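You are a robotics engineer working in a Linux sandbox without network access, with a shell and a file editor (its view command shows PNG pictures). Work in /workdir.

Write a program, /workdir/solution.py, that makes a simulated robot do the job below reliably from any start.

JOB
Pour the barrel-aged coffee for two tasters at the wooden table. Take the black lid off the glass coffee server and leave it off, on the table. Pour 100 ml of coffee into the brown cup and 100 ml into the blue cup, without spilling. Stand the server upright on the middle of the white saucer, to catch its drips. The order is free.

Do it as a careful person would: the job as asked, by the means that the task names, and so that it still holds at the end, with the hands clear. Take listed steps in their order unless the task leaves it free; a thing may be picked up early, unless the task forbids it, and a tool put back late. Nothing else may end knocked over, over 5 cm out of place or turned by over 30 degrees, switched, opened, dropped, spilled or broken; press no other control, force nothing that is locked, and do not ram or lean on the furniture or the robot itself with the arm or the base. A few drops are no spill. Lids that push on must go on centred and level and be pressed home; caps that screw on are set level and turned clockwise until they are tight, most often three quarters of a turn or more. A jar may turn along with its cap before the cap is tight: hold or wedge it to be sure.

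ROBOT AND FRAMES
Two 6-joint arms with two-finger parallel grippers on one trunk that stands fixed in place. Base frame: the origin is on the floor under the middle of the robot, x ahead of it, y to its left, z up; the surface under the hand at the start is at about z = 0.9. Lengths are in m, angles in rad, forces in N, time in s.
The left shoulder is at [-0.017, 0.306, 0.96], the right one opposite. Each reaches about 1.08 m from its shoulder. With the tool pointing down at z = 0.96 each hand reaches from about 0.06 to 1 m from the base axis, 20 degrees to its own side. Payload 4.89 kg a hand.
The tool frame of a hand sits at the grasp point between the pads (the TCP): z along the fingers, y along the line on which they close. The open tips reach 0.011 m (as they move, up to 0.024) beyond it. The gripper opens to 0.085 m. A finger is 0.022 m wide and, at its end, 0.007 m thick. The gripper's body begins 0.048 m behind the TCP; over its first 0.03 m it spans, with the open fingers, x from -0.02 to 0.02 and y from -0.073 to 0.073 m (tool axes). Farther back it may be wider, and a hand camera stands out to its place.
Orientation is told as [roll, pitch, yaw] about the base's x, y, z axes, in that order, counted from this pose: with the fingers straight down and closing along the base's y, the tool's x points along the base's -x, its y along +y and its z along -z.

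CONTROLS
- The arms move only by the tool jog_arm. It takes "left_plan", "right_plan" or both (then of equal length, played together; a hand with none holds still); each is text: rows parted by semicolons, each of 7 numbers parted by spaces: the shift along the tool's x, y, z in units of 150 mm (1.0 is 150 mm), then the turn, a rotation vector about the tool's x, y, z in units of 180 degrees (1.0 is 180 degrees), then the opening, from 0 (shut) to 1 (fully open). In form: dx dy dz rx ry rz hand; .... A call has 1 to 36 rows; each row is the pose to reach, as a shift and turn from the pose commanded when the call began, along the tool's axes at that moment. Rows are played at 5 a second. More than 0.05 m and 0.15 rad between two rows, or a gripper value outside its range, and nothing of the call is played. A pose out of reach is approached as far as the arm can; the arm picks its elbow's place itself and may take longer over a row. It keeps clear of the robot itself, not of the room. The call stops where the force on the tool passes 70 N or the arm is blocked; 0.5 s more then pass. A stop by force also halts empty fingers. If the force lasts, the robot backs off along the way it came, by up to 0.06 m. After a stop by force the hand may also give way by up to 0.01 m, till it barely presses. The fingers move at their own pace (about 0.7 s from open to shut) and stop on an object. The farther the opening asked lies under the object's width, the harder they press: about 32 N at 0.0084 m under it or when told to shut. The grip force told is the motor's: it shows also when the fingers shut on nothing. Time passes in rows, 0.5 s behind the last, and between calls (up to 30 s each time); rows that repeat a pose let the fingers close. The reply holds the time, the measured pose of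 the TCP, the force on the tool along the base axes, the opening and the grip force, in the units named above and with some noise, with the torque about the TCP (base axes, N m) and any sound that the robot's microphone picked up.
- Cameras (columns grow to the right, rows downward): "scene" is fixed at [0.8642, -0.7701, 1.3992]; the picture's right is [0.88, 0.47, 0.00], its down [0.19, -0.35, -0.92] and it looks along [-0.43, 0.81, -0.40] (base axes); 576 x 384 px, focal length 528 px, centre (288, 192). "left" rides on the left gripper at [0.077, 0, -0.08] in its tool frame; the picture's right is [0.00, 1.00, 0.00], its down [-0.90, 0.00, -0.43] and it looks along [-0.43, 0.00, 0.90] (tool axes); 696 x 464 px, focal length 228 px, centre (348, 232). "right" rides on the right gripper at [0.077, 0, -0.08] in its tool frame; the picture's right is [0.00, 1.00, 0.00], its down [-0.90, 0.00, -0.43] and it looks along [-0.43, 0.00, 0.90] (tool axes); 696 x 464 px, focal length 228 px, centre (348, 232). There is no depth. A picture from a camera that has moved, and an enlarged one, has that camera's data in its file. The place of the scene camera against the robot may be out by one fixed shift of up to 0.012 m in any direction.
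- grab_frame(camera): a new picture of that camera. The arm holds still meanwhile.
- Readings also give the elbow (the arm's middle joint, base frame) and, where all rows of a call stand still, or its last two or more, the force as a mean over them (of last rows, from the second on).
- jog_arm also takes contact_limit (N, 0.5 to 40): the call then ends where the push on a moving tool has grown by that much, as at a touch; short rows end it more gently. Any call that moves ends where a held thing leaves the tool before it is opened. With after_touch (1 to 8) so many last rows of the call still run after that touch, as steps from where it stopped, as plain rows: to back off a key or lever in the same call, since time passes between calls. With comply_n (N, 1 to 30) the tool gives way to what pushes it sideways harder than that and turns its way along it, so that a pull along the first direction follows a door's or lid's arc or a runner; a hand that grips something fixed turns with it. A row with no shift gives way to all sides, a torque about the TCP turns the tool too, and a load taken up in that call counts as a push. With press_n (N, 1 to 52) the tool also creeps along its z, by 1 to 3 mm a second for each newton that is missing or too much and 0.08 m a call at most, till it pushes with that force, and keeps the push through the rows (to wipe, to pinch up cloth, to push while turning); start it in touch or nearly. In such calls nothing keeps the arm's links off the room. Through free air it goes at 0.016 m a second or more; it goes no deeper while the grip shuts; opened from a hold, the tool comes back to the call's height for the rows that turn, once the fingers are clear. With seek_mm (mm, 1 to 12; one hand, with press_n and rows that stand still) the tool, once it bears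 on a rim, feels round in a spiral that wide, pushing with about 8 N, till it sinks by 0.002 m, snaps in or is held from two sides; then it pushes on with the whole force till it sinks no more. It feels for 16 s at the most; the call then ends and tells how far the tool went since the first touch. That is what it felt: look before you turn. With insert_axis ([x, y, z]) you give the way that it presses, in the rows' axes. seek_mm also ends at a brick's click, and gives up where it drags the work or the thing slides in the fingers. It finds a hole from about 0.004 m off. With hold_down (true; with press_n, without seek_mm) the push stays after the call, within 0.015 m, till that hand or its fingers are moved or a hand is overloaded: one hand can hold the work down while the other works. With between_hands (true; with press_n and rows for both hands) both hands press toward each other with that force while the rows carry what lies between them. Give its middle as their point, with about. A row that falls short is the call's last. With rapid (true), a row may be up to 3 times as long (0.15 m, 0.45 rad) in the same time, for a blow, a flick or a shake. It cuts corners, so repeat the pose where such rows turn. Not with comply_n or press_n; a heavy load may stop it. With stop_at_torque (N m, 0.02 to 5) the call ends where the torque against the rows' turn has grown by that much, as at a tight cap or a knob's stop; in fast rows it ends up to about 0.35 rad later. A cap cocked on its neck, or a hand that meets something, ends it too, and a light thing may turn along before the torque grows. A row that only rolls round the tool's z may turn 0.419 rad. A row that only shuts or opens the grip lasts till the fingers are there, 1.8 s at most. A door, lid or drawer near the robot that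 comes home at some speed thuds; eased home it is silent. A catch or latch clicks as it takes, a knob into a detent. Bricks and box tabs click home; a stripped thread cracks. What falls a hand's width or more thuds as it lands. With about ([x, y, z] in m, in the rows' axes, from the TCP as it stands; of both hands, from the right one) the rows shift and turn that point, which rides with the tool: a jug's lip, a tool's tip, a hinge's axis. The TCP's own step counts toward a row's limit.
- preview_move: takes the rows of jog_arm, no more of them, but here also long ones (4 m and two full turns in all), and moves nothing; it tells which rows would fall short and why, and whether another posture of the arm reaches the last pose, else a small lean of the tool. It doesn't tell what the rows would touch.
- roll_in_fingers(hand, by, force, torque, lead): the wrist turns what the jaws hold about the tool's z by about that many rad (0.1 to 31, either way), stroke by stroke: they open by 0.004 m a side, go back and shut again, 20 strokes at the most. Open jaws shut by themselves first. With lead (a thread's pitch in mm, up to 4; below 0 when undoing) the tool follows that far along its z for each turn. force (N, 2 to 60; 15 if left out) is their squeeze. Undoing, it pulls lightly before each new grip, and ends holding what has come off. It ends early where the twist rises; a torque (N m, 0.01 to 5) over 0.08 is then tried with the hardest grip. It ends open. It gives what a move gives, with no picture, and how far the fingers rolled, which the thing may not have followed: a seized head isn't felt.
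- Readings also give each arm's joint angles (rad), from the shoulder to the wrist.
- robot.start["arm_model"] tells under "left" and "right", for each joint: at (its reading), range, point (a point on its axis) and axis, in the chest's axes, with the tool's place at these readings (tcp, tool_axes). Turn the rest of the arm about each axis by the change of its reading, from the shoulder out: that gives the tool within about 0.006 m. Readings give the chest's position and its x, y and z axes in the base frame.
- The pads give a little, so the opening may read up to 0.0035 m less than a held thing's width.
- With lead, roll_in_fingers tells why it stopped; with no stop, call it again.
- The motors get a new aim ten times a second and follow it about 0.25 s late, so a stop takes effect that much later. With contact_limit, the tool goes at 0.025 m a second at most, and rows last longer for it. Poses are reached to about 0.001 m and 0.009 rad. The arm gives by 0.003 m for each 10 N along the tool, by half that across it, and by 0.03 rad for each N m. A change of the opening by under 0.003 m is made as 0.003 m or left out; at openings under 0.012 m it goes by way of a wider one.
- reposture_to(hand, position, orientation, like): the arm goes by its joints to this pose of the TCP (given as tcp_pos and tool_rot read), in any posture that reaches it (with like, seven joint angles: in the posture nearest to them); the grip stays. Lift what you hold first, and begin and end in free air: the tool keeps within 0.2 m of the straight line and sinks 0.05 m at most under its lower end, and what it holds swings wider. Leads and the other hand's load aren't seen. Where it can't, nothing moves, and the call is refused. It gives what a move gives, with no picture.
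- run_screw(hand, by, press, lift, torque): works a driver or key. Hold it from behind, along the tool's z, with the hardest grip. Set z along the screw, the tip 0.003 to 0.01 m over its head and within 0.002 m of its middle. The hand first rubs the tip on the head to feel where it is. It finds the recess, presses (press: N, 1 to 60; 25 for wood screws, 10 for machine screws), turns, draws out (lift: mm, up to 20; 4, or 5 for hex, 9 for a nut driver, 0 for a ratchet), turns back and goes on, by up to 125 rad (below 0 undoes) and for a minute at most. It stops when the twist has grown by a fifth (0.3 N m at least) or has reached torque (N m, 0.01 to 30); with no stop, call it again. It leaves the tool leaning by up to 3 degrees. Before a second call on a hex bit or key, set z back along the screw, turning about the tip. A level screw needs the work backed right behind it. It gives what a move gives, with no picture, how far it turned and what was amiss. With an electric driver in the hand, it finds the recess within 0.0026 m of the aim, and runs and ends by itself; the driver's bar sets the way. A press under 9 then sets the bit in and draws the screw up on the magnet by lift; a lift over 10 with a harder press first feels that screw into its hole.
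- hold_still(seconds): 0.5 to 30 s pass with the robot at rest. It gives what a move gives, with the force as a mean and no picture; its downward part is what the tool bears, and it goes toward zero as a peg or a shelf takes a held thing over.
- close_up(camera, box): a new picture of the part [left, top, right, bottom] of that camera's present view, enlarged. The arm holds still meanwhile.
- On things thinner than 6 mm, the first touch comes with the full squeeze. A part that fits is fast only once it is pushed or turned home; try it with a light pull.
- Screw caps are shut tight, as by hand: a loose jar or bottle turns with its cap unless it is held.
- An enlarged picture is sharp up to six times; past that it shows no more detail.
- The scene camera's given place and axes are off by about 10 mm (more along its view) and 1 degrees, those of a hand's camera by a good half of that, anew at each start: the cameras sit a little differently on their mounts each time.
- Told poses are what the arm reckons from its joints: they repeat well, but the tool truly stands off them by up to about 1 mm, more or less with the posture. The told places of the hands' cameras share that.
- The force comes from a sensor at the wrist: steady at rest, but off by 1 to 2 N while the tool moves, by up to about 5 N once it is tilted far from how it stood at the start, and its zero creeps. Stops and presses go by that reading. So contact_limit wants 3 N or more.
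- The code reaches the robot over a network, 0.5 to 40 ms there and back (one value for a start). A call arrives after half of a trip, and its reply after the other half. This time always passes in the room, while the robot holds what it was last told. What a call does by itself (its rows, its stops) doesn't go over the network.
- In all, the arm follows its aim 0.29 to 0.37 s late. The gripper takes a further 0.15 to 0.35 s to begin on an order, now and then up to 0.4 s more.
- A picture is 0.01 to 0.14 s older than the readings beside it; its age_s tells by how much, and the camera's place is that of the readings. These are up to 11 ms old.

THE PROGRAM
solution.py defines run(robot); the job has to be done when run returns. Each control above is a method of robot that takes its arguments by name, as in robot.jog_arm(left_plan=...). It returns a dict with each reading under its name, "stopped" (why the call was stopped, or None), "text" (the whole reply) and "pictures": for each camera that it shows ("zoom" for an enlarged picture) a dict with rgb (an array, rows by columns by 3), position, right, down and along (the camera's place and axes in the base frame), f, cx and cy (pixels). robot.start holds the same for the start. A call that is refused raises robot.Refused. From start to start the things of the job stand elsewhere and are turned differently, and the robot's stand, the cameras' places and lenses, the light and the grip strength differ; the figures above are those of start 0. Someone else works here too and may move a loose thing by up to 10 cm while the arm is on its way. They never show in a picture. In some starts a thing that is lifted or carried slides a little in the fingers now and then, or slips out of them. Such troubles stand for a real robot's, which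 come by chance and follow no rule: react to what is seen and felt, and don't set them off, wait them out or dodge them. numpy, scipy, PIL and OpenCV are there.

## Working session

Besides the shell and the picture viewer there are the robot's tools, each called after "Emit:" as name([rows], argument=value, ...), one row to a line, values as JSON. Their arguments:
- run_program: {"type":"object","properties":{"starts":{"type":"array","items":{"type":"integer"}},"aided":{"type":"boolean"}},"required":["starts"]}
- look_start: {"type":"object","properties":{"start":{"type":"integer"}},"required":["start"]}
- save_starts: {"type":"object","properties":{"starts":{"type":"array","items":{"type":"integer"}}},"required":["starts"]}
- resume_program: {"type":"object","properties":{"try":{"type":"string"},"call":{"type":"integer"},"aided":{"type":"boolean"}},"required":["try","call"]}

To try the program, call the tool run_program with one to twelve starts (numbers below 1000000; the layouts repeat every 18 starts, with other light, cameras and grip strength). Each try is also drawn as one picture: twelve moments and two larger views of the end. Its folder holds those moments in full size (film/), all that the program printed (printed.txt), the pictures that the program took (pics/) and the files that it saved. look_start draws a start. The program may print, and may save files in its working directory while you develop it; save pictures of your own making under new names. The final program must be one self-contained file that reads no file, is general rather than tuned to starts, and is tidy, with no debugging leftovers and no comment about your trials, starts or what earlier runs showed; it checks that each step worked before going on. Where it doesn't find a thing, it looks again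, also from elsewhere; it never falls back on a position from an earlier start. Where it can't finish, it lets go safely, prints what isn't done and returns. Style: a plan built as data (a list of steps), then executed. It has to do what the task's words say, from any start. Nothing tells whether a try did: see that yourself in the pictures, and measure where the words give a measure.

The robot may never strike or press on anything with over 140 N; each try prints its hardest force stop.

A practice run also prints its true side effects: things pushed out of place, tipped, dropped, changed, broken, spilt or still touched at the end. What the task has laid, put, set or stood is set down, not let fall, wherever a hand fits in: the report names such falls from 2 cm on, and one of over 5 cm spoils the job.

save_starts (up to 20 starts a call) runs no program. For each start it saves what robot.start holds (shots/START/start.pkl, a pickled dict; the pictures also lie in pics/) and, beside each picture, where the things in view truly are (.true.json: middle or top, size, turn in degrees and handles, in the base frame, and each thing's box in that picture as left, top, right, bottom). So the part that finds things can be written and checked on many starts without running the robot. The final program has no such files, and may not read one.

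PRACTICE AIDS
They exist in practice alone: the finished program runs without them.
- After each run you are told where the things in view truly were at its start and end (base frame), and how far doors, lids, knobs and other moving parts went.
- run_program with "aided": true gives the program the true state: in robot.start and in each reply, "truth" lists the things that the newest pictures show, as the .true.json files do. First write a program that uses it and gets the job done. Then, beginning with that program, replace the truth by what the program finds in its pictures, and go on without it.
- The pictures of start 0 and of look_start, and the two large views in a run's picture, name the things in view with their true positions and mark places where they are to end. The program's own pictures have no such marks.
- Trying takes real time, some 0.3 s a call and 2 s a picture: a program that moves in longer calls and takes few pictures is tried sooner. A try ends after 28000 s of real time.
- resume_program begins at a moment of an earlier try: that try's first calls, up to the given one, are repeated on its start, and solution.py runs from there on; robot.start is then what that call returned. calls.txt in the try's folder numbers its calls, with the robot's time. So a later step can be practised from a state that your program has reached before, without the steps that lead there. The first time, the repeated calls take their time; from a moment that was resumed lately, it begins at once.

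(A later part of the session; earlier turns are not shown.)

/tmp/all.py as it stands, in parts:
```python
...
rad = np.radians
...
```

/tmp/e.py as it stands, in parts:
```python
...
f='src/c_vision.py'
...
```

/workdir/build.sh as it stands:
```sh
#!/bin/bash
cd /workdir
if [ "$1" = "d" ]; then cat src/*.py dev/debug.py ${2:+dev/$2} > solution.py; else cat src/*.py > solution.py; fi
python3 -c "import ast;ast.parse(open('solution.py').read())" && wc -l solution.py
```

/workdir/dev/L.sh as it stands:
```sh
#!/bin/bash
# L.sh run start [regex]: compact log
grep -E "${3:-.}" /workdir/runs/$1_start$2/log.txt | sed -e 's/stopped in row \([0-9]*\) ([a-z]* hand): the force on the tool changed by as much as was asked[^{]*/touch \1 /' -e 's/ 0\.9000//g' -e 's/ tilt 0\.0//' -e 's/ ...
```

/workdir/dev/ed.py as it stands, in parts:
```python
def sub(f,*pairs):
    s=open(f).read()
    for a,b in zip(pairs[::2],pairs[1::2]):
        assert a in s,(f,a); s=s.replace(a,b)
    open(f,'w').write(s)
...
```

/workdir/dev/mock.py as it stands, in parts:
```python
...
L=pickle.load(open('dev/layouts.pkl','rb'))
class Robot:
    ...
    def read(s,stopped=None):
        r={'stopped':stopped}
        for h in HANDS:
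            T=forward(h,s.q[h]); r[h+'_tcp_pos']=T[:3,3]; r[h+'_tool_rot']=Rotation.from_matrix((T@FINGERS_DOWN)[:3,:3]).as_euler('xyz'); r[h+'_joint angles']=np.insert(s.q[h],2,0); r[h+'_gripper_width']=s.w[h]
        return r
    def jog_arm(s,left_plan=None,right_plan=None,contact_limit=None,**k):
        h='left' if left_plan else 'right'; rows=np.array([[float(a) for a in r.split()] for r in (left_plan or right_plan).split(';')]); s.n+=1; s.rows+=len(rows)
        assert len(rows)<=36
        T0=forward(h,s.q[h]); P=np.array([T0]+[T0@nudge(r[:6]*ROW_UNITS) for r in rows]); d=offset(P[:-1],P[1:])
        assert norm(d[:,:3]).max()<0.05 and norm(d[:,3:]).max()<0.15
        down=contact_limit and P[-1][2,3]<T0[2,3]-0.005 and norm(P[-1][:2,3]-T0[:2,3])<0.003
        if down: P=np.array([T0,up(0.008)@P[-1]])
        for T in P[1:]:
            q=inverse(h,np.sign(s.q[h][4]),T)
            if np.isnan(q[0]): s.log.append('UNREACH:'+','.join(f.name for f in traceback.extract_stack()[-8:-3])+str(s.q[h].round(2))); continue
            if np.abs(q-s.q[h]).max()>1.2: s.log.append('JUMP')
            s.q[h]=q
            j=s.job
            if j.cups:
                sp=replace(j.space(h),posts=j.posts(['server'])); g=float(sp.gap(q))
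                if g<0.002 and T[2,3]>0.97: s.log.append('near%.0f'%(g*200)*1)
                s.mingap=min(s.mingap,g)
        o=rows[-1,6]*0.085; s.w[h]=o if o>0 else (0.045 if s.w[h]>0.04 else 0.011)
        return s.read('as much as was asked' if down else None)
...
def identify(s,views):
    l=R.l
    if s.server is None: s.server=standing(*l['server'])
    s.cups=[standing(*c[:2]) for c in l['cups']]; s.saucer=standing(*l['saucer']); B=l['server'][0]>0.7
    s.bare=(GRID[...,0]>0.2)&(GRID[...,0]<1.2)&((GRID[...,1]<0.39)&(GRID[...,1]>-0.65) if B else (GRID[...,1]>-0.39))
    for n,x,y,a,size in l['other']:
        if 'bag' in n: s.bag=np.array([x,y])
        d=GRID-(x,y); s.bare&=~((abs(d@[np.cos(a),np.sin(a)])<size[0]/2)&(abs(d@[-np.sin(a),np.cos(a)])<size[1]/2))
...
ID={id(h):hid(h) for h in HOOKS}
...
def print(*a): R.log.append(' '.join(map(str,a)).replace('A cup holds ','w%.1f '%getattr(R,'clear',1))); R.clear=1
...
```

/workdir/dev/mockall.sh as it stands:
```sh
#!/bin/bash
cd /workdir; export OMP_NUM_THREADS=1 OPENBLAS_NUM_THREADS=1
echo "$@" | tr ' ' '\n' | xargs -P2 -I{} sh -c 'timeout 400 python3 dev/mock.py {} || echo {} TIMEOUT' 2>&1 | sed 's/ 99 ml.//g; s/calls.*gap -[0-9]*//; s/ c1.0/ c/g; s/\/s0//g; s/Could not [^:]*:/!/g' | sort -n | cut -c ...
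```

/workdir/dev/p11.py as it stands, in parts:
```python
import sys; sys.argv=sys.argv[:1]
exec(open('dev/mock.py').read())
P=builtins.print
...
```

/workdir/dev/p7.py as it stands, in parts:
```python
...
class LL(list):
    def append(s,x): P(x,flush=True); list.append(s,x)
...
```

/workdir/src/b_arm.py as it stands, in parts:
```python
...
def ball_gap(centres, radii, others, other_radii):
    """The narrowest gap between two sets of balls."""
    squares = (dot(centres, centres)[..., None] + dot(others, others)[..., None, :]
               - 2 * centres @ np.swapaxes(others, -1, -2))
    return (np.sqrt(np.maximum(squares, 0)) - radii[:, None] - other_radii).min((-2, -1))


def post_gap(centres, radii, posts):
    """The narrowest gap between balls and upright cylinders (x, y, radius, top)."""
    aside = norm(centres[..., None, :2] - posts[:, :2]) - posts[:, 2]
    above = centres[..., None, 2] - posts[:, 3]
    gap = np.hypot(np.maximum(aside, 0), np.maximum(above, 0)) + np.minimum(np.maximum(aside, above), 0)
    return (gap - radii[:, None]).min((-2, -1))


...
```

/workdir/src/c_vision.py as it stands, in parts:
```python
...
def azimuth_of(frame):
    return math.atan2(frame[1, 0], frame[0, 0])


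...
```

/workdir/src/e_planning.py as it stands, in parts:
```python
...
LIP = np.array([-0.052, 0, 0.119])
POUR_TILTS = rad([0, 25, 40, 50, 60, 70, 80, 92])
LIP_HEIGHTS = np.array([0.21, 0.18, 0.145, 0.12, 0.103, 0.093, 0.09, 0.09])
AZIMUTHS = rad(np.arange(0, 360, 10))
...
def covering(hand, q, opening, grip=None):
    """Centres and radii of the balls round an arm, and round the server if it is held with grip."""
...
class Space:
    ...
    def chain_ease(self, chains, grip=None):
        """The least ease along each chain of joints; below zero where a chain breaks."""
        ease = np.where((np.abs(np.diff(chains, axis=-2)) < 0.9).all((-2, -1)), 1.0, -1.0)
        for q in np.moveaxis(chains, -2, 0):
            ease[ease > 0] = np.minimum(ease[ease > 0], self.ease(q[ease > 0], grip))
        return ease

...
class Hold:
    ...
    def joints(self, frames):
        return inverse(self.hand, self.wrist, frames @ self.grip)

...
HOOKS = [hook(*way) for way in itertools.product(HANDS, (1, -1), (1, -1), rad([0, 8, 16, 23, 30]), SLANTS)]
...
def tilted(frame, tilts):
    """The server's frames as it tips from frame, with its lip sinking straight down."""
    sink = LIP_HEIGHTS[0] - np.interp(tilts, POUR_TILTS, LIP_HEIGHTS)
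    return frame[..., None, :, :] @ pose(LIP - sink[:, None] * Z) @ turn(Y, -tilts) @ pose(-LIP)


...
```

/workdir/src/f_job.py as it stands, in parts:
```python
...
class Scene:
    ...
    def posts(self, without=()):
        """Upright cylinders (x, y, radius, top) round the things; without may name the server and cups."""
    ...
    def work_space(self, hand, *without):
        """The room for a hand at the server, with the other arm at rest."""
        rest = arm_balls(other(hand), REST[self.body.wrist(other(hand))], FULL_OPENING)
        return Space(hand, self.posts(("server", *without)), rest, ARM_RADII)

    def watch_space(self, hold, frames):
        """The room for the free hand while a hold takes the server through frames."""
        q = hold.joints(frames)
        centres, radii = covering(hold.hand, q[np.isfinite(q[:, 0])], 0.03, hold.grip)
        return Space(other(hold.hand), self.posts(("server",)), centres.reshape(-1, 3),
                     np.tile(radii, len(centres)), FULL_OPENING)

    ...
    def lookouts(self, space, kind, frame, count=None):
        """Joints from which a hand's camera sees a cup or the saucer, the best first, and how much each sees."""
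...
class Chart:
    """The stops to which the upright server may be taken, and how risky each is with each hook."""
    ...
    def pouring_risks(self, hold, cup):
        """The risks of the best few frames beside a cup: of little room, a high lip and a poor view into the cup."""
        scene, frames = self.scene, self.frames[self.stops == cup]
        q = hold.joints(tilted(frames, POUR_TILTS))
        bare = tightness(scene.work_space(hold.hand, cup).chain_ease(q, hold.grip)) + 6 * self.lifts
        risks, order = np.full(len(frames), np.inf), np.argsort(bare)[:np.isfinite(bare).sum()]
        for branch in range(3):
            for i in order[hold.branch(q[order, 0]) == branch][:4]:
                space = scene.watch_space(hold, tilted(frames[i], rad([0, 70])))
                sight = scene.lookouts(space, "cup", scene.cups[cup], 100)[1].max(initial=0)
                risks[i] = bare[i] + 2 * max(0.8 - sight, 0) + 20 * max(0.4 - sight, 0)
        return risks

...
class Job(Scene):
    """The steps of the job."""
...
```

```bash
cd /workdir && export OMP_NUM_THREADS=1 OPENBLAS_NUM_THREADS=1 && python3 - <<'E'
s=open('dev/mock.py').read()
s=s.replace("if g<0.002 and T[2,3]>0.97: s.log.append('near%.0f'%(g*200)*1)","""if g<0.002 and T[2,3]>0.97:
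                    c,r=covering(h,q,sp.opening); gs=[float(post_gap(c[1:],r[1:],p[None])) for p in sp.posts]+[float(ball_gap(c,r,sp.centres,sp.radii)-0.015)]; k=int(np.argmin(gs))
                    s.log.append('near:%s:%s:%.0f'%([f.name for f in traceback.extract_stack() if f.name not in ('call','jog','follow','jog_arm','line','shift')][-1],'self' if gs[k]>g+1e-6 else 'arm' if k==len(sp.posts) else sp.posts[k][:3].round(2),np.floor(g*200)*5))""")
open('dev/mock.py','w').write(s)
E
python3 dev/mock.py 11 | cut -c1-900
```

```text
11 36s calls 108 rows 1315 gap -16 pinch left R-1/+1/p8/s6 HIGH45 c1.0 near:pour:[ 0.89 -0.29  0.07]:0 near:pour:[ 0.89 -0.29  0.07]:-5 near:pour:[ 0.89 -0.29  0.07]:-10 near:pour:[ 0.89 -0.29  0.07]:-5 near:pour:[ 0.89 -0.29  0.07]:0 near:pour:[ 0.89 -0.29  0.07]:-5 near:pour:[ 0.89 -0.29  0.07]:-10 near:pour:[ 0.89 -0.29  0.07]:-5 w1.0 99 ml. (0.90,0.15,-60) R-1/+1/p8/s0 HIGH70 c1.0 w1.0 99 ml. s0.8 (0.40,0.02,-30) Done.
```

```bash
cd /workdir && for d in runs/0{36,37,40}_start*; do awk '/ ml /{if($4>3&&!f){f=$6}; m=$6} END{printf "%s-%s ", f, m}' $d/log.txt; done; echo; python3 - <<'E'
import sys; sys.path.insert(0,'dev')
from ed import sub,cut
P='src/e_planning.py'; J='src/f_job.py'
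sub(P,"rad([0, 25, 40, 50, 60, 70, 80, 92])","rad([0, 8, 16, 24, 32, 40, 50, 60, 70, 80, 92])","np.array([0.21, 0.18, 0.145, 0.12,","np.array([0.21, 0.2, 0.191, 0.181, 0.164, 0.145, 0.12,")
E
dev/mockall.sh 11 1
```

```text
70.03-91.30 62.79-80.69 62.50-77.93 63.09-80.18 69.64-90.99 66.70-83.45 66.26-87.92 66.56-83.84 63.02-80.80 70.06-90.29 66.41-85.17 66.24-84.02 62.65-81.64 63.02-82.65 62.61-78.74 66.50-85.31 70.12-92.38 66.09-82.45 69.97-92.30 70.09-89.93 41.74-80.68 66.52-86.29 70.07-88.69 70.19-93.73 69.60-91.83 62.76-79.99 
1 48s  R-1/+1/p8/s6 c w1.0 c w1.0 s0.7 (0.37,-0.05,-70) Done.
11 35s  pinch left R-1/+1/p8 HIGH70 c w1.0 (0.34,-0.13,-80) L+1/-1/p16/s6 (0.30,0.23,180) R-1/-1/p8/s6 c0.2 w0.0 s0.7 (0.40,0.02,160) Done.
```

```bash
cd /workdir && export OMP_NUM_THREADS=1 OPENBLAS_NUM_THREADS=1 && sed -i 's/60, 70, 80, 92\])/60, 70, 82, 94])/' src/e_planning.py && cat > dev/p12.py <<'E'
import sys; a=sys.argv[1:]; sys.argv=sys.argv[:1]
exec(open('dev/mock.py').read()); print=builtins.print
n=int(a[0]); R=Robot(n%18); R.log=[]; R.l=L[n%18]; j=Job(R); identify(j,[]); j.lid=None
print('server',R.l['server'],'cups',R.l['cups'],'bag',j.bag)
t=time.time(); ch=Chart(j,j.goals); print(time.time()-t)
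for cup in (0,1):
    m=ch.stops==cup; r=ch.risks[:,:,m].min(1); F=ch.frames[m]
    for hi in np.argsort(r.min(1))[:14]:
        k=np.argmin(r[hi]); h=HOOKS[hi]
        if not np.isfinite(r[hi,k]): break
        q=h.joints(tilted(F[k],POUR_TILTS)); e=j.work_space(h.hand,cup).chain_ease(q[None],h.grip)[0]
        s1=j.lookouts(j.watch_space(h,tilted(F[k],rad([0,70]))),'cup',j.cups[cup],100)[1]
        s2=j.lookouts(j.watch_space(h,tilted(F[k],POUR_TILTS[::2])),'cup',j.cups[cup])[1]
        print(cup,ID[id(h)],'risk %.2f az %.0f lift %.3f ease %.3f sight %.2f'%(r[hi,k],np.degrees(azimuth_of(F[k])),ch.lifts[k],e,s1.max(initial=0)),len(s2),s2[:40:8])
E
python3 dev/p12.py 11
```

```text
server (np.float64(0.8970226922006942), np.float64(0.15630502865948057), np.float64(-0.48869219055841207)) cups [(np.float64(1.012648976575757), np.float64(-0.052456493672563595), np.float64(2.5307274153917776)), (np.float64(1.0427611533848196), np.float64(-0.2135194830601049), np.float64(3.3335788713091694))] bag [ 0.89 -0.29]
19.259034872055054
0 L+1/-1/p8/s12 risk 0.38 az 70 lift 0.000 ease 0.013 sight 1.00 297 [1. 1. 1. 1. 1.]
0 L+1/-1/p8/s0 risk 0.54 az 70 lift 0.000 ease 0.007 sight 1.00 325 [1. 1. 1. 1. 1.]
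0 L+1/-1/p8/s18 risk 0.56 az 70 lift 0.000 ease 0.017 sight 1.00 271 [1. 1. 1. 1. 1.]
0 R-1/-1/p0/s6 risk 0.74 az 130 lift 0.000 ease 0.025 sight 0.50 202 [0.17 0.17 0.   0.   0.  ]
0 R-1/-1/p0/s0 risk 0.80 az 120 lift 0.000 ease 0.025 sight 0.50 138 [0. 0. 0. 0. 0.]
0 R-1/-1/p8/s6 risk 0.84 az 130 lift 0.000 ease 0.010 sight 0.50 200 [0.17 0.17 0.   0.   0.  ]
0 R-1/-1/p8/s0 risk 0.91 az 130 lift 0.000 ease 0.009 sight 0.50 184 [0.17 0.17 0.   0.   0.  ]
0 L+1/+1/p8/s12 risk 0.99 az -120 lift 0.025 ease 0.007 sight 0.67 106 [0. 0. 0. 0. 0.]
0 R+1/+1/p16/s12 risk 1.00 az -90 lift 0.070 ease 0.007 sight 1.00 195 [1. 1. 1. 1. 1.]
0 L+1/-1/p0/s12 risk 1.01 az 70 lift 0.025 ease 0.005 sight 1.00 309 [1. 1. 1. 1. 1.]
0 R+1/+1/p8/s18 risk 1.05 az -90 lift 0.070 ease 0.008 sight 1.00 221 [1. 1. 1. 1. 1.]
0 R+1/+1/p16/s18 risk 1.06 az -90 lift 0.070 ease 0.010 sight 1.00 186 [1. 1. 1. 1. 1.]
0 R+1/+1/p23/s18 risk 1.13 az -80 lift 0.070 ease 0.013 sight 1.00 203 [1. 1. 1. 1. 1.]
0 L+1/-1/p8/s24 risk 1.15 az 70 lift 0.000 ease 0.015 sight 1.00 258 [1. 1. 1. 1. 1.]
1 R-1/+1/p0/s6 risk 0.69 az -80 lift 0.070 ease 0.009 sight 1.00 168 [1. 1. 1. 1. 1.]
1 R-1/+1/p8/s0 risk 0.75 az -90 lift 0.070 ease 0.008 sight 1.00 134 [1. 1. 1. 1. 1.]
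1 R+1/+1/p0/s18 risk 0.92 az -80 lift 0.045 ease 0.008 sight 1.00 161 [1. 1. 1. 1. 1.]
1 R+1/+1/p8/s18 risk 0.95 az -80 lift 0.070 ease 0.022 sight 1.00 150 [1. 1. 1. 1. 1.]
1 R+1/+1/p16/s18 risk 1.02 az -70 lift 0.070 ease 0.015 sight 1.00 155 [1. 1. 1. 1. 1.]
1 R+1/+1/p0/s12 risk 1.20 az -80 lift 0.070 ease 0.006 sight 1.00 164 [1. 1. 1. 1. 1.]
1 R+1/+1/p8/s24 risk 1.30 az -80 lift 0.025 ease 0.015 sight 1.00 146 [1. 1. 1. 1. 1.]
1 R+1/+1/p0/s24 risk 1.35 az -80 lift 0.025 ease 0.011 sight 1.00 158 [1. 1. 1. 1. 1.]
1 R+1/-1/p8/s18 risk 1.37 az 110 lift 0.070 ease 0.008 sight 0.67 40 [0. 0. 0. 0. 0.]
1 R+1/+1/p16/s24 risk 1.47 az -70 lift 0.045 ease 0.011 sight 1.00 149 [1. 1. 1. 1. 1.]
1 R+1/+1/p23/s24 risk 1.73 az -80 lift 0.070 ease 0.010 sight 1.00 120 [1. 1. 1. 1. 1.]
1 R+1/-1/p8/s24 risk 2.05 az 110 lift 0.045 ease 0.011 sight 0.50 37 [0. 0. 0. 0. 0.]
1 R+1/-1/p30/s24 risk 2.12 az 100 lift 0.070 ease 0.009 sight 1.00 20 [0.83 0.17 0.  ]
1 R+1/-1/p23/s24 risk 2.23 az 100 lift 0.070 ease 0.022 sight 0.50 18 [0.17 0.17 0.17]
```

```bash
cd /workdir && python3 - <<'E'
import sys; sys.path.insert(0,'dev')
from ed import sub,cut
P='src/e_planning.py'; J='src/f_job.py'
sub(J,"tilted(frames[i], rad([0, 70]))","tilted(frames[i], POUR_TILTS[::2])","2 * max(0.8 - sight, 0) + 20 * max(0.4 - sight, 0)","3 * max(0.9 - sight, 0) + 20 * max(0.4 - sight, 0)")
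E
dev/mockall.sh 11 3 29 47
```

```text
3 61s  R+1/+1/p23 HIGH25 c w0.9 (0.42,-0.17,100) R-1/-1/p16/s6 c w1.0 s0.5 (0.94,0.06,130) Done.
11 28s  pinch left R-1/+1/p8 HIGH70 c w1.0 (0.70,-0.17,-40) R+1/+1/p16/s12 HIGH70 c w1.0 s0.7 (0.40,0.02,50) Done.
29 34s  moved 3 to [ 0.33 -0.01] pinch left R-1/+1/p8 HIGH70 c w1.0 (0.34,0.15,0) R+1/+1/p16/s12 HIGH70 c w1.0 s0.7 (0.33,-0.01,40) Done.
47 4s calls 56 rows 922 gap 102 moved 0 to [0.94 0.09] ! there is no way to take the lid off. Not done: take the lid off and lay it on the table; pour 100 ml into one cup; pour 100 ml into the other cup; stand the server on the middle of the saucer; take the hands clear.
```

```bash
cd /workdir && (dev/mockall.sh $(seq 18 71) > /tmp/mock1.txt 2>&1 &) ; ./build.sh d; cp solution.py /tmp/sol_041.py
```

```text
1658 solution.py
```

Emit:
run_program(starts=[71,72,73,74,75,76,77,78,79,83,85,101], aided=true)

```text
start 71: the program ran to its end; ended at 560 s after 344 calls; force stops 0; side effects: none; picture: runs/041_start71/film.png
truly, at the start (base frame, m): coffee server middle [0.442, -0.155, 0.96], turned -13.0 degrees; coffee cup middle [0.279, 0.354, 0.929], turned -116.0 degrees; coffee cup middle [0.567, 0.155, 0.929], turned -154.0 degrees; saucer middle [0.965, 0.057, 0.91], turned -44.0 degrees; server lid middle [0.453, -0.158, 1.017], turned -13.0 degrees; coffee bag middle [0.508, 0.367, 0.992], turned 71.0 degrees
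truly, at the end (base frame, m): coffee server middle [0.956, 0.071, 0.971], turned -51.0 degrees; coffee cup middle [0.279, 0.354, 0.929], turned -116.0 degrees; coffee cup middle [0.567, 0.155, 0.929], turned -154.0 degrees; saucer middle [0.965, 0.059, 0.91], turned -39.0 degrees; coffee bag middle [0.508, 0.367, 0.992], turned 71.0 degrees
truly, parts that move: kitchen scale tare button slides from 0 (shut) to 2 (open) mm: -0 at the start, -0 to -0 on the way, -0 at the end
A cup holds 102 ml.
A cup holds 100 ml.
Could not stand the server on the middle of the saucer: the server is not seen on the saucer's middle.
Done.

start 72: the program ran to its end; ended at 570 s after 339 calls; force stops 0; side effects: none; picture: runs/041_start72/film.png
truly, at the start (base frame, m): coffee server middle [0.525, -0.284, 0.96], turned 171.0 degrees; coffee cup middle [0.335, -0.238, 0.929], turned 143.0 degrees; coffee cup middle [0.36, 0.107, 0.929], turned -69.0 degrees; saucer middle [0.718, 0.096, 0.91], turned -116.0 degrees; server lid middle [0.514, -0.282, 1.017], turned 171.0 degrees; coffee bag middle [0.508, 0.242, 0.992], turned 71.0 degrees
truly, at the end (base frame, m): coffee server middle [0.71, 0.1, 0.97], turned -45.0 degrees; coffee cup middle [0.335, -0.238, 0.929], turned 143.0 degrees; coffee cup middle [0.36, 0.107, 0.929], turned -69.0 degrees; saucer middle [0.717, 0.096, 0.91], turned -115.0 degrees; coffee bag middle [0.508, 0.242, 0.992], turned 71.0 degrees
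truly, parts that move: kitchen scale tare button slides from 0 (shut) to 2 (open) mm: -0 at the start, -0 to -0 on the way, -0 at the end
A cup holds 100 ml.
Could not pour 100 ml into the other cup: the server swings in the fingers.
A cup holds 99 ml.
Done.

start 73: the program ran to its end; ended at 369 s after 220 calls; force stops 0; side effects: none; picture: runs/041_start73/film.png
truly, at the start (base frame, m): coffee server middle [0.764, 0.206, 0.96], turned 105.0 degrees; coffee cup middle [0.981, 0.033, 0.929], turned 128.0 degrees; coffee cup middle [0.695, -0.121, 0.929], turned -81.0 degrees; saucer middle [0.366, -0.048, 0.91], turned 10.0 degrees; kitchen scale tare button middle [0.474, 0.175, 0.919], slid to -0.0 (shut 0.0, open 0.002); kitchen scale middle [0.56, 0.23, 0.909], turned -90.0 degrees; server lid middle [0.761, 0.217, 1.017], turned 105.0 degrees; teaspoon middle [0.57, -0.23, 0.907], turned -6.0 degrees
truly, at the end (base frame, m): coffee server middle [0.371, -0.058, 0.971], turned 97.0 degrees; coffee cup middle [0.981, 0.033, 0.929], turned 128.0 degrees; coffee cup middle [0.695, -0.121, 0.929], turned -81.0 degrees; saucer middle [0.366, -0.048, 0.91], turned 9.0 degrees; kitchen scale tare button middle [0.474, 0.175, 0.919], slid to -0.0 (shut 0.0, open 0.002); kitchen scale middle [0.56, 0.23, 0.909], turned -90.0 degrees
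truly, parts that move: kitchen scale tare button slides from 0 (shut) to 2 (open) mm: -0 at the start, -0 to -0 on the way, -0 at the end
A cup holds 98 ml.
A cup holds 99 ml.
Done.

start 74: the program ran to its end; ended at 446 s after 270 calls; force stops 0; side effects: none; picture: runs/041_start74/film.png
truly, at the start (base frame, m): coffee server middle [0.507, -0.285, 0.96], turned 68.0 degrees; coffee cup middle [0.273, 0.108, 0.929], turned 83.0 degrees; coffee cup middle [0.687, 0.069, 0.929], turned -88.0 degrees; saucer middle [1.032, 0.16, 0.91], turned 122.0 degrees; server lid middle [0.511, -0.275, 1.017], turned 68.0 degrees; coffee bag middle [0.565, 0.331, 0.992], turned 71.0 degrees
truly, at the end (base frame, m): coffee server middle [1.027, 0.149, 0.971], turned 63.0 degrees; coffee cup middle [0.273, 0.108, 0.929], turned 83.0 degrees; coffee cup middle [0.687, 0.069, 0.929], turned -88.0 degrees; saucer middle [1.032, 0.16, 0.91], turned 124.0 degrees; server lid middle [0.351, -0.278, 0.911], turned 68.0 degrees; coffee bag middle [0.565, 0.331, 0.992], turned 71.0 degrees
truly, parts that move: kitchen scale tare button slides from 0 (shut) to 2 (open) mm: -0 at the start, -0 to -0 on the way, -0 at the end
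A cup holds 101 ml.
A cup holds 99 ml.
Done.

start 75: the program ran to its end; ended at 454 s after 272 calls; force stops 0; side effects: none; picture: runs/041_start75/film.png
truly, at the start (base frame, m): coffee server middle [0.634, 0.107, 0.96], turned -161.0 degrees; coffee cup middle [0.288, 0.05, 0.929], turned 121.0 degrees; coffee cup middle [0.345, 0.322, 0.929], turned 101.0 degrees; saucer middle [0.942, 0.055, 0.91], turned 58.0 degrees; coffee bag middle [0.508, 0.381, 0.992], turned 71.0 degrees; server lid middle [0.624, 0.103, 1.017], turned -161.0 degrees
truly, at the end (base frame, m): coffee server middle [0.933, 0.056, 0.971], turned 0.0 degrees; coffee cup middle [0.288, 0.05, 0.929], turned 122.0 degrees; coffee cup middle [0.345, 0.322, 0.929], turned 101.0 degrees; saucer middle [0.943, 0.055, 0.91], turned 57.0 degrees; coffee bag middle [0.508, 0.381, 0.992], turned 71.0 degrees
truly, parts that move: kitchen scale tare button slides from 0 (shut) to 2 (open) mm: -0 at the start, -0 to -0 on the way, -0 at the end
A cup holds 100 ml.
A cup holds 102 ml.
Done.

start 76: the program ran to its end; ended at 369 s after 224 calls; force stops 0; side effects: none; picture: runs/041_start76/film.png
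truly, at the start (base frame, m): coffee server middle [0.53, -0.143, 0.96], turned 85.0 degrees; coffee cup middle [0.397, -0.08, 0.929], turned -88.0 degrees; coffee cup middle [0.431, 0.251, 0.929], turned -178.0 degrees; saucer middle [0.829, 0.116, 0.91], turned -83.0 degrees; server lid middle [0.531, -0.132, 1.017], turned 85.0 degrees; coffee bag middle [0.592, 0.381, 0.992], turned 71.0 degrees
truly, at the end (base frame, m): coffee server middle [0.838, 0.105, 0.971], turned 134.0 degrees; coffee cup middle [0.397, -0.08, 0.929], turned -88.0 degrees; coffee cup middle [0.431, 0.251, 0.929], turned -178.0 degrees; saucer middle [0.83, 0.115, 0.91], turned -85.0 degrees; coffee bag middle [0.592, 0.381, 0.992], turned 71.0 degrees
truly, parts that move: kitchen scale tare button slides from 0 (shut) to 2 (open) mm: -0 at the start, -0 to -0 on the way, -0 at the end
A cup holds 101 ml.
A cup holds 99 ml.
Done.

start 77: the program ran to its end; ended at 371 s after 215 calls; force stops 0; side effects: none; picture: runs/041_start77/film.png
truly, at the start (base frame, m): coffee server middle [0.377, -0.104, 0.96], turned 27.0 degrees; coffee cup middle [0.395, 0.2, 0.929], turned -4.0 degrees; coffee cup middle [0.727, -0.035, 0.929], turned -134.0 degrees; saucer middle [1.002, 0.078, 0.91], turned -114.0 degrees; server lid middle [0.387, -0.099, 1.017], turned 27.0 degrees; coffee bag middle [0.563, 0.331, 0.992], turned 71.0 degrees
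truly, at the end (base frame, m): coffee server middle [0.989, 0.08, 0.971], turned -13.0 degrees; coffee cup middle [0.395, 0.2, 0.929], turned -3.0 degrees; coffee cup middle [0.727, -0.035, 0.929], turned -134.0 degrees; saucer middle [1.002, 0.079, 0.91], turned -112.0 degrees; coffee bag middle [0.563, 0.331, 0.992], turned 71.0 degrees; server lid middle [0.436, -0.253, 0.911], turned 29.0 degrees
truly, parts that move: kitchen scale tare button slides from 0 (shut) to 2 (open) mm: -0 at the start, -0 to -0 on the way, -0 at the end
A cup holds 100 ml.
A cup holds 99 ml.
Done.

start 78: the program ran to its end; ended at 875 s after 484 calls; force stops 0; side effects: none; picture: runs/041_start78/film.png
truly, at the start (base frame, m): coffee server middle [0.509, -0.3, 0.96], turned -11.0 degrees; coffee cup middle [0.352, -0.095, 0.929], turned 146.0 degrees; coffee cup middle [0.727, 0.043, 0.929], turned -87.0 degrees; saucer middle [0.971, -0.024, 0.91], turned -124.0 degrees; coffee bag middle [0.508, 0.218, 0.992], turned 71.0 degrees; server lid middle [0.52, -0.302, 1.017], turned -11.0 degrees
truly, at the end (base frame, m): coffee server middle [0.96, -0.008, 0.972], turned -36.0 degrees; coffee cup middle [0.352, -0.095, 0.929], turned 146.0 degrees; coffee cup middle [0.727, 0.043, 0.929], turned -87.0 degrees; saucer middle [0.97, -0.021, 0.91], turned -119.0 degrees; coffee bag middle [0.508, 0.218, 0.992], turned 71.0 degrees
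truly, parts that move: kitchen scale tare button slides from 0 (shut) to 2 (open) mm: -0 at the start, -0 to -0 on the way, -0 at the end
Could not pour 100 ml into one cup: the server does not sit well in the hand.
Could not pour 100 ml into one cup: the server does not sit well in the hand.
A cup holds 103 ml.
A cup holds 99 ml.
Done.

start 79: the program ran to its end; ended at 427 s after 262 calls; force stops 0; side effects: none; picture: runs/041_start79/film.png
truly, at the start (base frame, m): coffee server middle [0.797, 0.154, 0.96], turned -128.0 degrees; coffee cup middle [1.036, -0.084, 0.929], turned 116.0 degrees; coffee cup middle [0.791, -0.21, 0.929], turned 40.0 degrees; saucer middle [0.385, -0.077, 0.91], turned -128.0 degrees; teaspoon middle [0.57, -0.33, 0.907], turned -6.0 degrees; kitchen scale tare button middle [0.474, 0.075, 0.919], slid to -0.0 (shut 0.0, open 0.002); kitchen scale middle [0.56, 0.13, 0.909], turned -90.0 degrees
truly, at the end (base frame, m): coffee server middle [0.398, -0.069, 0.971], turned -150.0 degrees; coffee cup middle [1.036, -0.084, 0.929], turned 116.0 degrees; coffee cup middle [0.791, -0.21, 0.929], turned 40.0 degrees; saucer middle [0.385, -0.077, 0.91], turned -128.0 degrees; teaspoon middle [0.57, -0.33, 0.907], turned -6.0 degrees
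truly, parts that move: kitchen scale tare button slides from 0 (shut) to 2 (open) mm: -0 at the start, -0 to -0 on the way, -0 at the end
A cup holds 99 ml.
A cup holds 98 ml.
Done.

start 83: the program ran to its end; ended at 466 s after 282 calls; force stops 0; side effects: none; picture: runs/041_start83/film.png
truly, at the start (base frame, m): coffee server middle [0.907, 0.151, 0.96], turned 152.0 degrees; coffee cup middle [1.002, -0.045, 0.929], turned -35.0 degrees; coffee cup middle [1.03, -0.216, 0.929], turned 11.0 degrees; saucer middle [0.397, 0.02, 0.91], turned 76.0 degrees; kitchen scale tare button middle [0.474, 0.175, 0.919], slid to -0.0 (shut 0.0, open 0.002); teaspoon middle [0.57, -0.23, 0.907], turned -6.0 degrees; kitchen scale middle [0.56, 0.23, 0.909], turned -90.0 degrees
truly, at the end (base frame, m): coffee server middle [0.404, 0.027, 0.971], turned -142.0 degrees; coffee cup middle [1.002, -0.045, 0.929], turned -35.0 degrees; coffee cup middle [1.03, -0.216, 0.929], turned 11.0 degrees; saucer middle [0.397, 0.02, 0.91], turned 76.0 degrees; kitchen scale tare button middle [0.474, 0.175, 0.919], slid to -0.0 (shut 0.0, open 0.002); kitchen scale middle [0.56, 0.23, 0.909], turned -90.0 degrees
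truly, parts that move: kitchen scale tare button slides from 0 (shut) to 2 (open) mm: -0 at the start, -0 to -0 on the way, -0 at the end
A cup holds 99 ml.
A cup holds 98 ml.
Done.

start 85: the program ran to its end; ended at 580 s after 361 calls; force stops 0; side effects: none; picture: runs/041_start85/film.png
truly, at the start (base frame, m): coffee server middle [0.571, -0.244, 0.96], turned 170.0 degrees; coffee cup middle [0.292, 0.061, 0.929], turned -154.0 degrees; coffee cup middle [0.64, 0.115, 0.929], turned 128.0 degrees; saucer middle [1.059, 0.11, 0.91], turned 64.0 degrees; server lid middle [0.56, -0.242, 1.017], turned 170.0 degrees; coffee bag middle [0.542, 0.331, 0.992], turned 71.0 degrees
truly, at the end (base frame, m): coffee server middle [1.052, 0.102, 0.971], turned 39.0 degrees; coffee cup middle [0.292, 0.061, 0.929], turned -154.0 degrees; coffee cup middle [0.64, 0.115, 0.929], turned 128.0 degrees; saucer middle [1.059, 0.11, 0.91], turned 64.0 degrees; server lid middle [0.399, -0.239, 0.911], turned 170.0 degrees; coffee bag middle [0.542, 0.331, 0.992], turned 71.0 degrees
truly, parts that move: kitchen scale tare button slides from 0 (shut) to 2 (open) mm: -0 at the start, -0 to -0 on the way, -0 at the end
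A cup holds 102 ml.
A cup holds 100 ml.
Could not stand the server on the middle of the saucer: the server is not where it was.
Done.

start 101: the program ran to its end; ended at 528 s after 321 calls; force stops 0; side effects: none; picture: runs/041_start101/film.png
truly, at the start (base frame, m): coffee server middle [0.907, 0.151, 0.96], turned 152.0 degrees; coffee cup middle [1.002, -0.046, 0.929], turned -35.0 degrees; coffee cup middle [1.03, -0.216, 0.929], turned 11.0 degrees; saucer middle [0.397, 0.02, 0.91], turned 76.0 degrees; kitchen scale tare button middle [0.474, 0.175, 0.919], slid to -0.0 (shut 0.0, open 0.002); kitchen scale middle [0.56, 0.23, 0.909], turned -90.0 degrees; teaspoon middle [0.57, -0.23, 0.907], turned -6.0 degrees
truly, at the end (base frame, m): coffee server middle [0.413, 0.022, 0.971], turned -136.0 degrees; coffee cup middle [1.002, -0.046, 0.929], turned -35.0 degrees; coffee cup middle [1.03, -0.216, 0.929], turned 11.0 degrees; saucer middle [0.397, 0.02, 0.91], turned 76.0 degrees; kitchen scale tare button middle [0.474, 0.175, 0.919], slid to -0.0 (shut 0.0, open 0.002); kitchen scale middle [0.56, 0.23, 0.909], turned -90.0 degrees
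truly, parts that move: kitchen scale tare button slides from 0 (shut) to 2 (open) mm: -0 at the start, -0 to -0 on the way, -0 at the end
A cup holds 101 ml.
A cup holds 99 ml.
Could not stand the server on the middle of the saucer: the server is not seen on the saucer's middle.
Done.
```

```bash
cd /workdir && for s in 78 72; do echo == $s; W=150 dev/L.sh 041 $s '> (reach|carry)|swing|held|! [pb]' | cut -d' ' -f3- | sed -E 's/^held ([a-z]*) 1 .*share ([0-9.]*) moved .* T\(.* az (.*) tilt (.*)\)/  held \1 \2 T\4/' | head -42; done; for s in 71 85 101; do echo == $s;  W=190 dev/L.sh 041 $s '> (reach|carry|lower)|swing|held|! [pb]|stands|fit saucer|STOP' | tail -16 | head -12; done
```

```text
== 78
> reach_handle ('right', 1, '+1/p16/s6')
  held right 0.48 T1
swing 2.0 lean [ 0.1 -0.5] total [-1.3 0.3 2.5 0. -0. -1.9]
> carry 0.4600 -0.2500 0.9900 az 100.0
> carry 0.3800 -0.2500 0.9900 az 100.0
> carry 0.3400 -0.2500 0.9900 az 100.0
> carry 0.6200 -0.2900 0.9900 az 20.0
> carry 0.3800 -0.2900 0.9900 az 120.0
held right 1 0.3823 -0.2899 0.9884 az 120.1 tilt 1.5 share 0.48 moved [-0.8 -1. -1.1] [-0.9 -0.2 -0. ] T(0.3806 -0.2888 0.9850 az 120 tilt 1
swing 2.1 lean [-0.9 -0.2] total [-2.4 0.5 1.7 0. 0. -1.9]
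> reach_handle ('left', 1, '+1/p23/s6')
  held left 0.51 T0
swing 3.2 lean [ 0.4 -0.4] total [ 0.5 -0.1 1.2 0. -0. -3.2]
> carry 0.3397 -0.0167 0.9910 az 90.0
  held left 0.22 T0
  held right 0.11 T0
swing inf lean [ 0.4 -0.4] total [ 0.5 -0.1 1.2 0. -0. -3.2]
  held left 0.16 T0
swing inf lean [ 0.4 -0.4] total [ 0.5 -0.1 1.2 0. -0. -3.2]
> carry 0.4200 0.3500 0.9900 az 80.0
  held left 0.31 T0
swing 3.1 lean [ 0.2 -0.4] total [-0. -0. 1.1 -0. 0. -3.1]
> reach_handle ('left', 1, '+1/p23/s6')
  held left 0.41 T0
swing 3.5 lean [ 0.3 -0.5] total [-0.4 -0.1 1.9 -0. -0. -3.5]
> carry 0.3398 -0.0167 0.9910 az 90.0
  held left 0.25 T1
  held right 0.19 T1
swing inf lean [ 0.3 -0.5] total [-0.4 -0.1 1.9 -0. -0. -3.5]
  held left 0.24 T1
swing inf lean [ 0.3 -0.5] total [-0.4 -0.1 1.9 -0. -0. -3.5]
> carry 0.3000 0.0700 0.9900 az 40.0
  held left 0.33 T0
swing 7.5 lean [-4.5 1.3] total [ 0.5 -0.7 -0.7 -0. -0. -6. ]
> reach_handle ('left', 1, '+1/p23/s6')
  held left 0.26 T1
swing 7.1 lean [ 4. -3.8] total [ 2.6 0.6 12.9 -0. 0. 4.3]
> carry 0.3400 0.1100 0.9900 az 160.0
held left 1 0.3377 0.0997 0.9781 az 151.1 tilt 0.9 share 0.54 moved [ -1.6 10.2 -12.1] [ 0.7 -0. -8.9] T(0.3370 0.0997 0.9750 az 152 tilt 1
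swing 4.6 lean [0.7 0. ] total [ 0.3 -1.9 0.8 -0. -0. -4.6]
> reach_handle ('right', -1, '-1/p16/s6')
  held right 0.51 T0
== 72
> reach_handle ('left', -1, '-1/p16/s6')
  held left 0.49 T1
swing 3.1 lean [ 0.5 -0.6] total [0.2 0.1 0.6 0. 0. 3.1]
> carry 0.3979 -0.2420 0.9910 az -10.0
  held left 0.37 T0
swing 2.8 lean [-1.1 -1. ] total [ 1.7 1.9 2.4 -0. -0. 2.3]
  held left 0.38 T0
swing 3.8 lean [-1.2 -1. ] total [ 1.7 3.4 2.8 -0. 0. 3.4]
> carry 0.6200 -0.2500 0.9900 az 80.0
  held left 0.38 T1
swing 3.6 lean [-2.9 -0. ] total [ 2.2 2.5 -0.4 -0. -0. 2.2]
> reach_handle ('right', -1, '-1/p16/s6')
  held right 0.35 T0
swing 9.6 lean [5.5 0.3] total [ 2.2 0.3 -1.1 -0. 0. 7.9]
! pick_up_server: the server swings in the fingers
> reach_handle ('right', -1, '-1/p16/s0')
  held right 0.39 T1
swing 5.8 lean [5.1 0.3] total [ 2.1 -0.1 -0.8 -0. 0. 2.9]
> carry 0.2985 0.1194 0.9910 az 160.0
  held right 0.58 T3
swing 9.1 lean [ 4.7 -2.3] total [-0.8 1.7 1.5 -0. -0. 7.4]
  held right 0.56 T2
swing 9.9 lean [ 4.7 -2. ] total [-1.1 1.7 0.9 -0. -0. 8.4]
> carry 0.7186 0.0965 0.9990 az 140.0
  held right 0.53 T2
swing 6.2 lean [ 2. -0.4] total [ 1.8 1.8 -0.4 -0. -0. 5.8]
== 71
[232 383s] > carry 0.4876 0.1740 0.9910 az 160.0
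[238 393s] held right 1 0.4882 0.1747 0.9916 az 160.3 tilt 0.5 share 0.56 moved [-0.1 -0.4 -0.2] [-0.4 -0.4 -0.1] T(0.4877 0.1763 0.9890 az 161 tilt 0)
[238 393s] swing 0.8 lean [-0.4 -0.4] total [-1.4 -0.5 1.7 0. -0. -0.6]
[278 458s] held right 1 0.4873 0.1743 0.9899 az 161.1 tilt 1.7 share 0.58 moved [ 0.3 -0.1 -0.9] [ 1.3 -0.9 1.3] T(0.4867 0.1753 0.9880 az 161 tilt 0)
[278 458s] swing 1.8 lean [ 1.3 -1. ] total [-2.4 -0.7 2. 0. -0. 0.7]
[278 458s] > carry 0.9659 0.0577 0.9740 az 130.0
[287 476s] fit saucer 1 0.9644 0.0577 az 0.0 share 0.78 moved [-1.522 0.093 0. ] [0. 0. 0.] T(0.9650 0.0570 az 136 tilt 0)
[288 476s] held right 1 0.9756 0.0645 0.9704 az 136.9 tilt 2.2 share 0.50 moved [ -0.9 -11.1 -4.8] [-2.3 0. 7.1] T(0.9670 0.0621 0.9640 az 128 tilt 6)
[288 476s] swing 8.1 lean [-2.3 0.1] total [-3.9 1.3 -3.1 0. -0. 7.8]
[288 476s] > lower 0.9644 0.0577 0.9090 az 130.0
[292 480s] STOP touch 9 {'right': ([0.9095, 0.1169, 0.9951], [-0.5, -2.8, -1.1], 0.0108)}
[300 491s] stands right 1 0.9708 0.0663 0.9090 az 130.7 share 0.51 moved [ 2.4 -10.4 0. ] [0. 0. 0.7] T(0.9631 0.0622 0.9080 az 129 tilt 3)
== 85
[307 484s] stands right 10 0.8211 -0.0111 az -103.3 share 0.93 moved [-2.9 -1.1 0. ] [ -0. -0. -103.3] T(0.8205 -0.0100 az -103 tilt 0)
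[307 484s] stands right 10 0.8211 -0.0111 az -103.3 share 0.93 moved [ 1.6 -2.7 0. ] [ 0. 0. -0.1] T(0.8205 -0.0100 az -103 tilt 0)
[307 484s] stands right 10 0.8211 -0.0111 az -103.3 share 0.93 moved [-0. 0. 0.] [0. 0. 0.] T(0.8205 -0.0100 az -103 tilt 0)
[307 484s] > reach_handle ('left', -1, '+1/p0/s18')
[313 514s] stands left 1 0.8192 -0.0109 az -102.8 share 0.46 moved [ 0.3 -1.9 0. ] [0. 0. 0.5] T(0.8205 -0.0100 az -103 tilt 0)
[316 516s] stands left 1 0.8197 -0.0105 az -102.5 share 0.73 moved [-0.5 0.4 0. ] [0. 0. 0.3] T(0.8205 -0.0100 az -103 tilt 0)
[330 536s] held left 1 0.8193 -0.0120 0.9249 az -101.7 tilt 0.7 share 0.72 moved [ 1.5 -0.6 0.3] [ 0.2 -0.7 0.7] T(0.8205 -0.0110 0.9240 az -103 tilt 0)
[330 536s] swing 1.0 lean [ 0.2 -0.7] total [ 0.5 0. 1.2 -0. 0. 0.7]
[332 538s] > carry 1.0594 0.1109 0.9990 az -140.0
[339 550s] fit saucer 1 1.0608 0.1094 az 0.0 share 0.81 moved [ 1.362 -1.552 0. ] [0. 0. 0.] T(1.0590 0.1100 az -116 tilt 0)
[340 550s] held left 1 1.0615 0.1091 0.9959 az -140.6 tilt 0.5 share 0.58 moved [-0.9 0.8 -2.1] [-0.4 0.5 -0.4] T(1.0618 0.1081 0.9950 az -141 tilt 1)
[340 550s] swing 0.7 lean [-0.4 0.5] total [ 0.3 0.8 -1.6 -0. 0. 0.3]
== 101
[217 362s] swing 8.0 lean [-7.3 -3.2] total [-0.2 1. 0. 0. -0. 0.3]
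[254 424s] held right 1 1.0599 -0.2861 1.0571 az -71.0 tilt 8.2 share 0.66 moved [ 3.7 -9.6 -3.1] [-7.6 -2.7 -1. ] T(1.0675 -0.2793 1.0440 az -72 tilt 8)
[254 424s] swing 8.1 lean [-7.6 -2.8] total [-0.2 1. -0.2 0. -0. -0.5]
[254 424s] > carry 0.3966 0.0200 0.9990 az 40.0
[265 451s] fit saucer 1 0.3970 0.0203 az 0.0 share 0.54 moved [0.388 0.354 0. ] [0. 0. 0.] T(0.3970 0.0200 az -104 tilt 0)
[266 451s] held right 1 0.4027 0.0194 0.9926 az 31.8 tilt 11.7 share 0.55 moved [ 5.1 -4.1 -6.4] [-10.8 -4.8 -8.8] T(0.3934 0.0260 0.9750 az 32 tilt 12)
[266 451s] swing 15.0 lean [-10.4 -5.6] total [-2. 1. -0.8 0. -0. -8.8]
[266 451s] > lower 0.3970 0.0203 0.9090 az 40.0
[270 456s] STOP touch 8 {'right': ([0.465, 0.0668, 0.9964], [1.8, -2.7, -6.4], 0.0103)}
[272 457s] STOP touch 4 {'right': ([0.4642, 0.0665, 0.9953], [1.0, -3.4, -4.5], 0.0103)}
[280 468s] stands right 1 0.3888 0.0232 0.9090 az 42.3 share 0.38 moved [-4.4 7.5 0. ] [0. 0. 2.3] T(0.4049 0.0142 0.9040 az 44 tilt 7)
[281 468s] fit saucer 1 0.3974 0.0205 az 0.0 share 0.51 moved [0.439 0.221 0. ] [0. 0. 0.] T(0.3970 0.0200 az -104 tilt 0)
```

```bash
cd /workdir && grep -E "held left" runs/041_start78/log.txt | cut -c1-40 | tr '\n' ' '; ls runs/041_start78/v*server.pkl | tr '\n' ' ' | sed 's/runs.041_start78.//g'; ls runs/041_start71/v28[0-9]* runs/041_start101/v2[68]*
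```

```text
[123 211s] held left 1 0.3737 -0.2900 0. [131 226s] held left 1 0.3394 -0.0073 0. [132 226s] held left 1 0.3483 -0.0164 0. [139 272s] held left 1 0.4197 0.3502 0.9 [211 401s] held left 1 0.4132 0.3520 0.9 [219 416s] held left 1 0.3402 -0.0068 0. [220 416s] held left 1 0.3393 -0.0069 0. [225 454s] held left 1 0.3016 0.0661 0.9 [295 580s] held left 1 0.3050 0.0808 0.9 [302 594s] held left 1 0.3377 0.0997 0.9 v059_server.pkl v062_server.pkl v078_server.pkl v083_server.pkl v097_server.pkl v104_server.pkl v107_server.pkl v123_server.pkl v130_server.pkl v131_server.pkl v132_server.pkl v139_server.pkl v151_server.pkl v192_server.pkl v195_server.pkl v211_server.pkl v218_server.pkl v219_server.pkl v220_server.pkl v225_server.pkl v237_server.pkl v278_server.pkl v281_server.pkl v295_server.pkl v302_server.pkl v314_server.pkl v324_server.pkl v327_server.pkl v343_server.pkl v351_server.pkl v406_server.pkl v416_server.pkl v453_server.pkl v465_server.pkl v477_server.pkl runs/041_start101/v265_saucer.pkl
runs/041_start101/v266_server.pkl
runs/041_start101/v280_server.pkl
runs/041_start101/v281_saucer.pkl
runs/041_start71/v287_saucer.pkl
runs/041_start71/v288_server.pkl
```

```bash
cd /workdir && python3 dev/show.py runs/041_start78/v131_server.pkl runs/041_start78/v130_server.pkl runs/041_start78/v295_server.pkl runs/041_start71/v288_server.pkl runs/041_start101/v266_server.pkl runs/041_start101/v280_server.pkl; cat dev/f3.py; cat /tmp/mock1.txt
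```

```text
exec(open('dev/show.py').read().split("if __name__")[0])
np.set_printoptions(precision=1)
import os
def truth(tr,name):
    for t in tr or []:
        if t['name']==name:
            a=rad(t['yaw']); return np.array(t['centre'][:2])+0.0113*heading(a)[:2], wrap(a+np.pi), t['foot_top_z'][0], t.get('tilt')
def cal(run):
    S=pickle.load(open(f'runs/{run}/survey1.pkl','rb')); m={h:np.zeros(6) for h in HANDS}; V=[View(c,p,m,op) for c,p,t,op in S]
    calibrate(V,[(kind, standing(*xy)) for kind, count in (("cup", 2), ("saucer", 1)) for xy, score in search(V, kind, count, 0.008) if score > 0.4],m)
    return m,V,S
if __name__=='__main__':
  M={}
  for run in sys.argv[1:]:
    m,V,S=cal(run); M[run]=m
    sh=[fit_outline([v],'fingers',v.told@np.linalg.inv(CAMERA_MOUNT),(0.002,),MOUNT_PLAY*1e-3)[1] for v in V]
    E={h:[] for h in HANDS}; old=None
    for f in sorted(glob.glob(f'runs/{run}/v*_server.pkl')):
        d=pickle.load(open(f,'rb')); t=truth(d['truth'],'coffee server'); old=d['mounts']
        if t is None or t[2]>0.902 or d['opening']<0.08: continue
        v=View(d['camera'],d['pic'],m,d['opening'],d['wood']); fr,s=fit_standing([v],d['before']); R=(v.told@np.linalg.inv(CAMERA_MOUNT))[:2,:3]
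        if s>0.2: E[d['camera']].append([norm(d['after'][:2,3]-t[0])*1000,norm(fr[:2,3]-t[0])*1000,*((fr[:2,3]-t[0])@R)[1:]*1000,np.degrees(wrap(azimuth_of(fr)-t[1])),s*10])
    print(run,'fs %.2f'%np.median(sh),*[f'{h[0]} {m[h]*1000} {np.mean(E[h],0) if E[h] else ""}' for h in HANDS],flush=True)
  pickle.dump(M,open('/tmp/mounts%d.pkl'%os.getpid(),'wb'))
```

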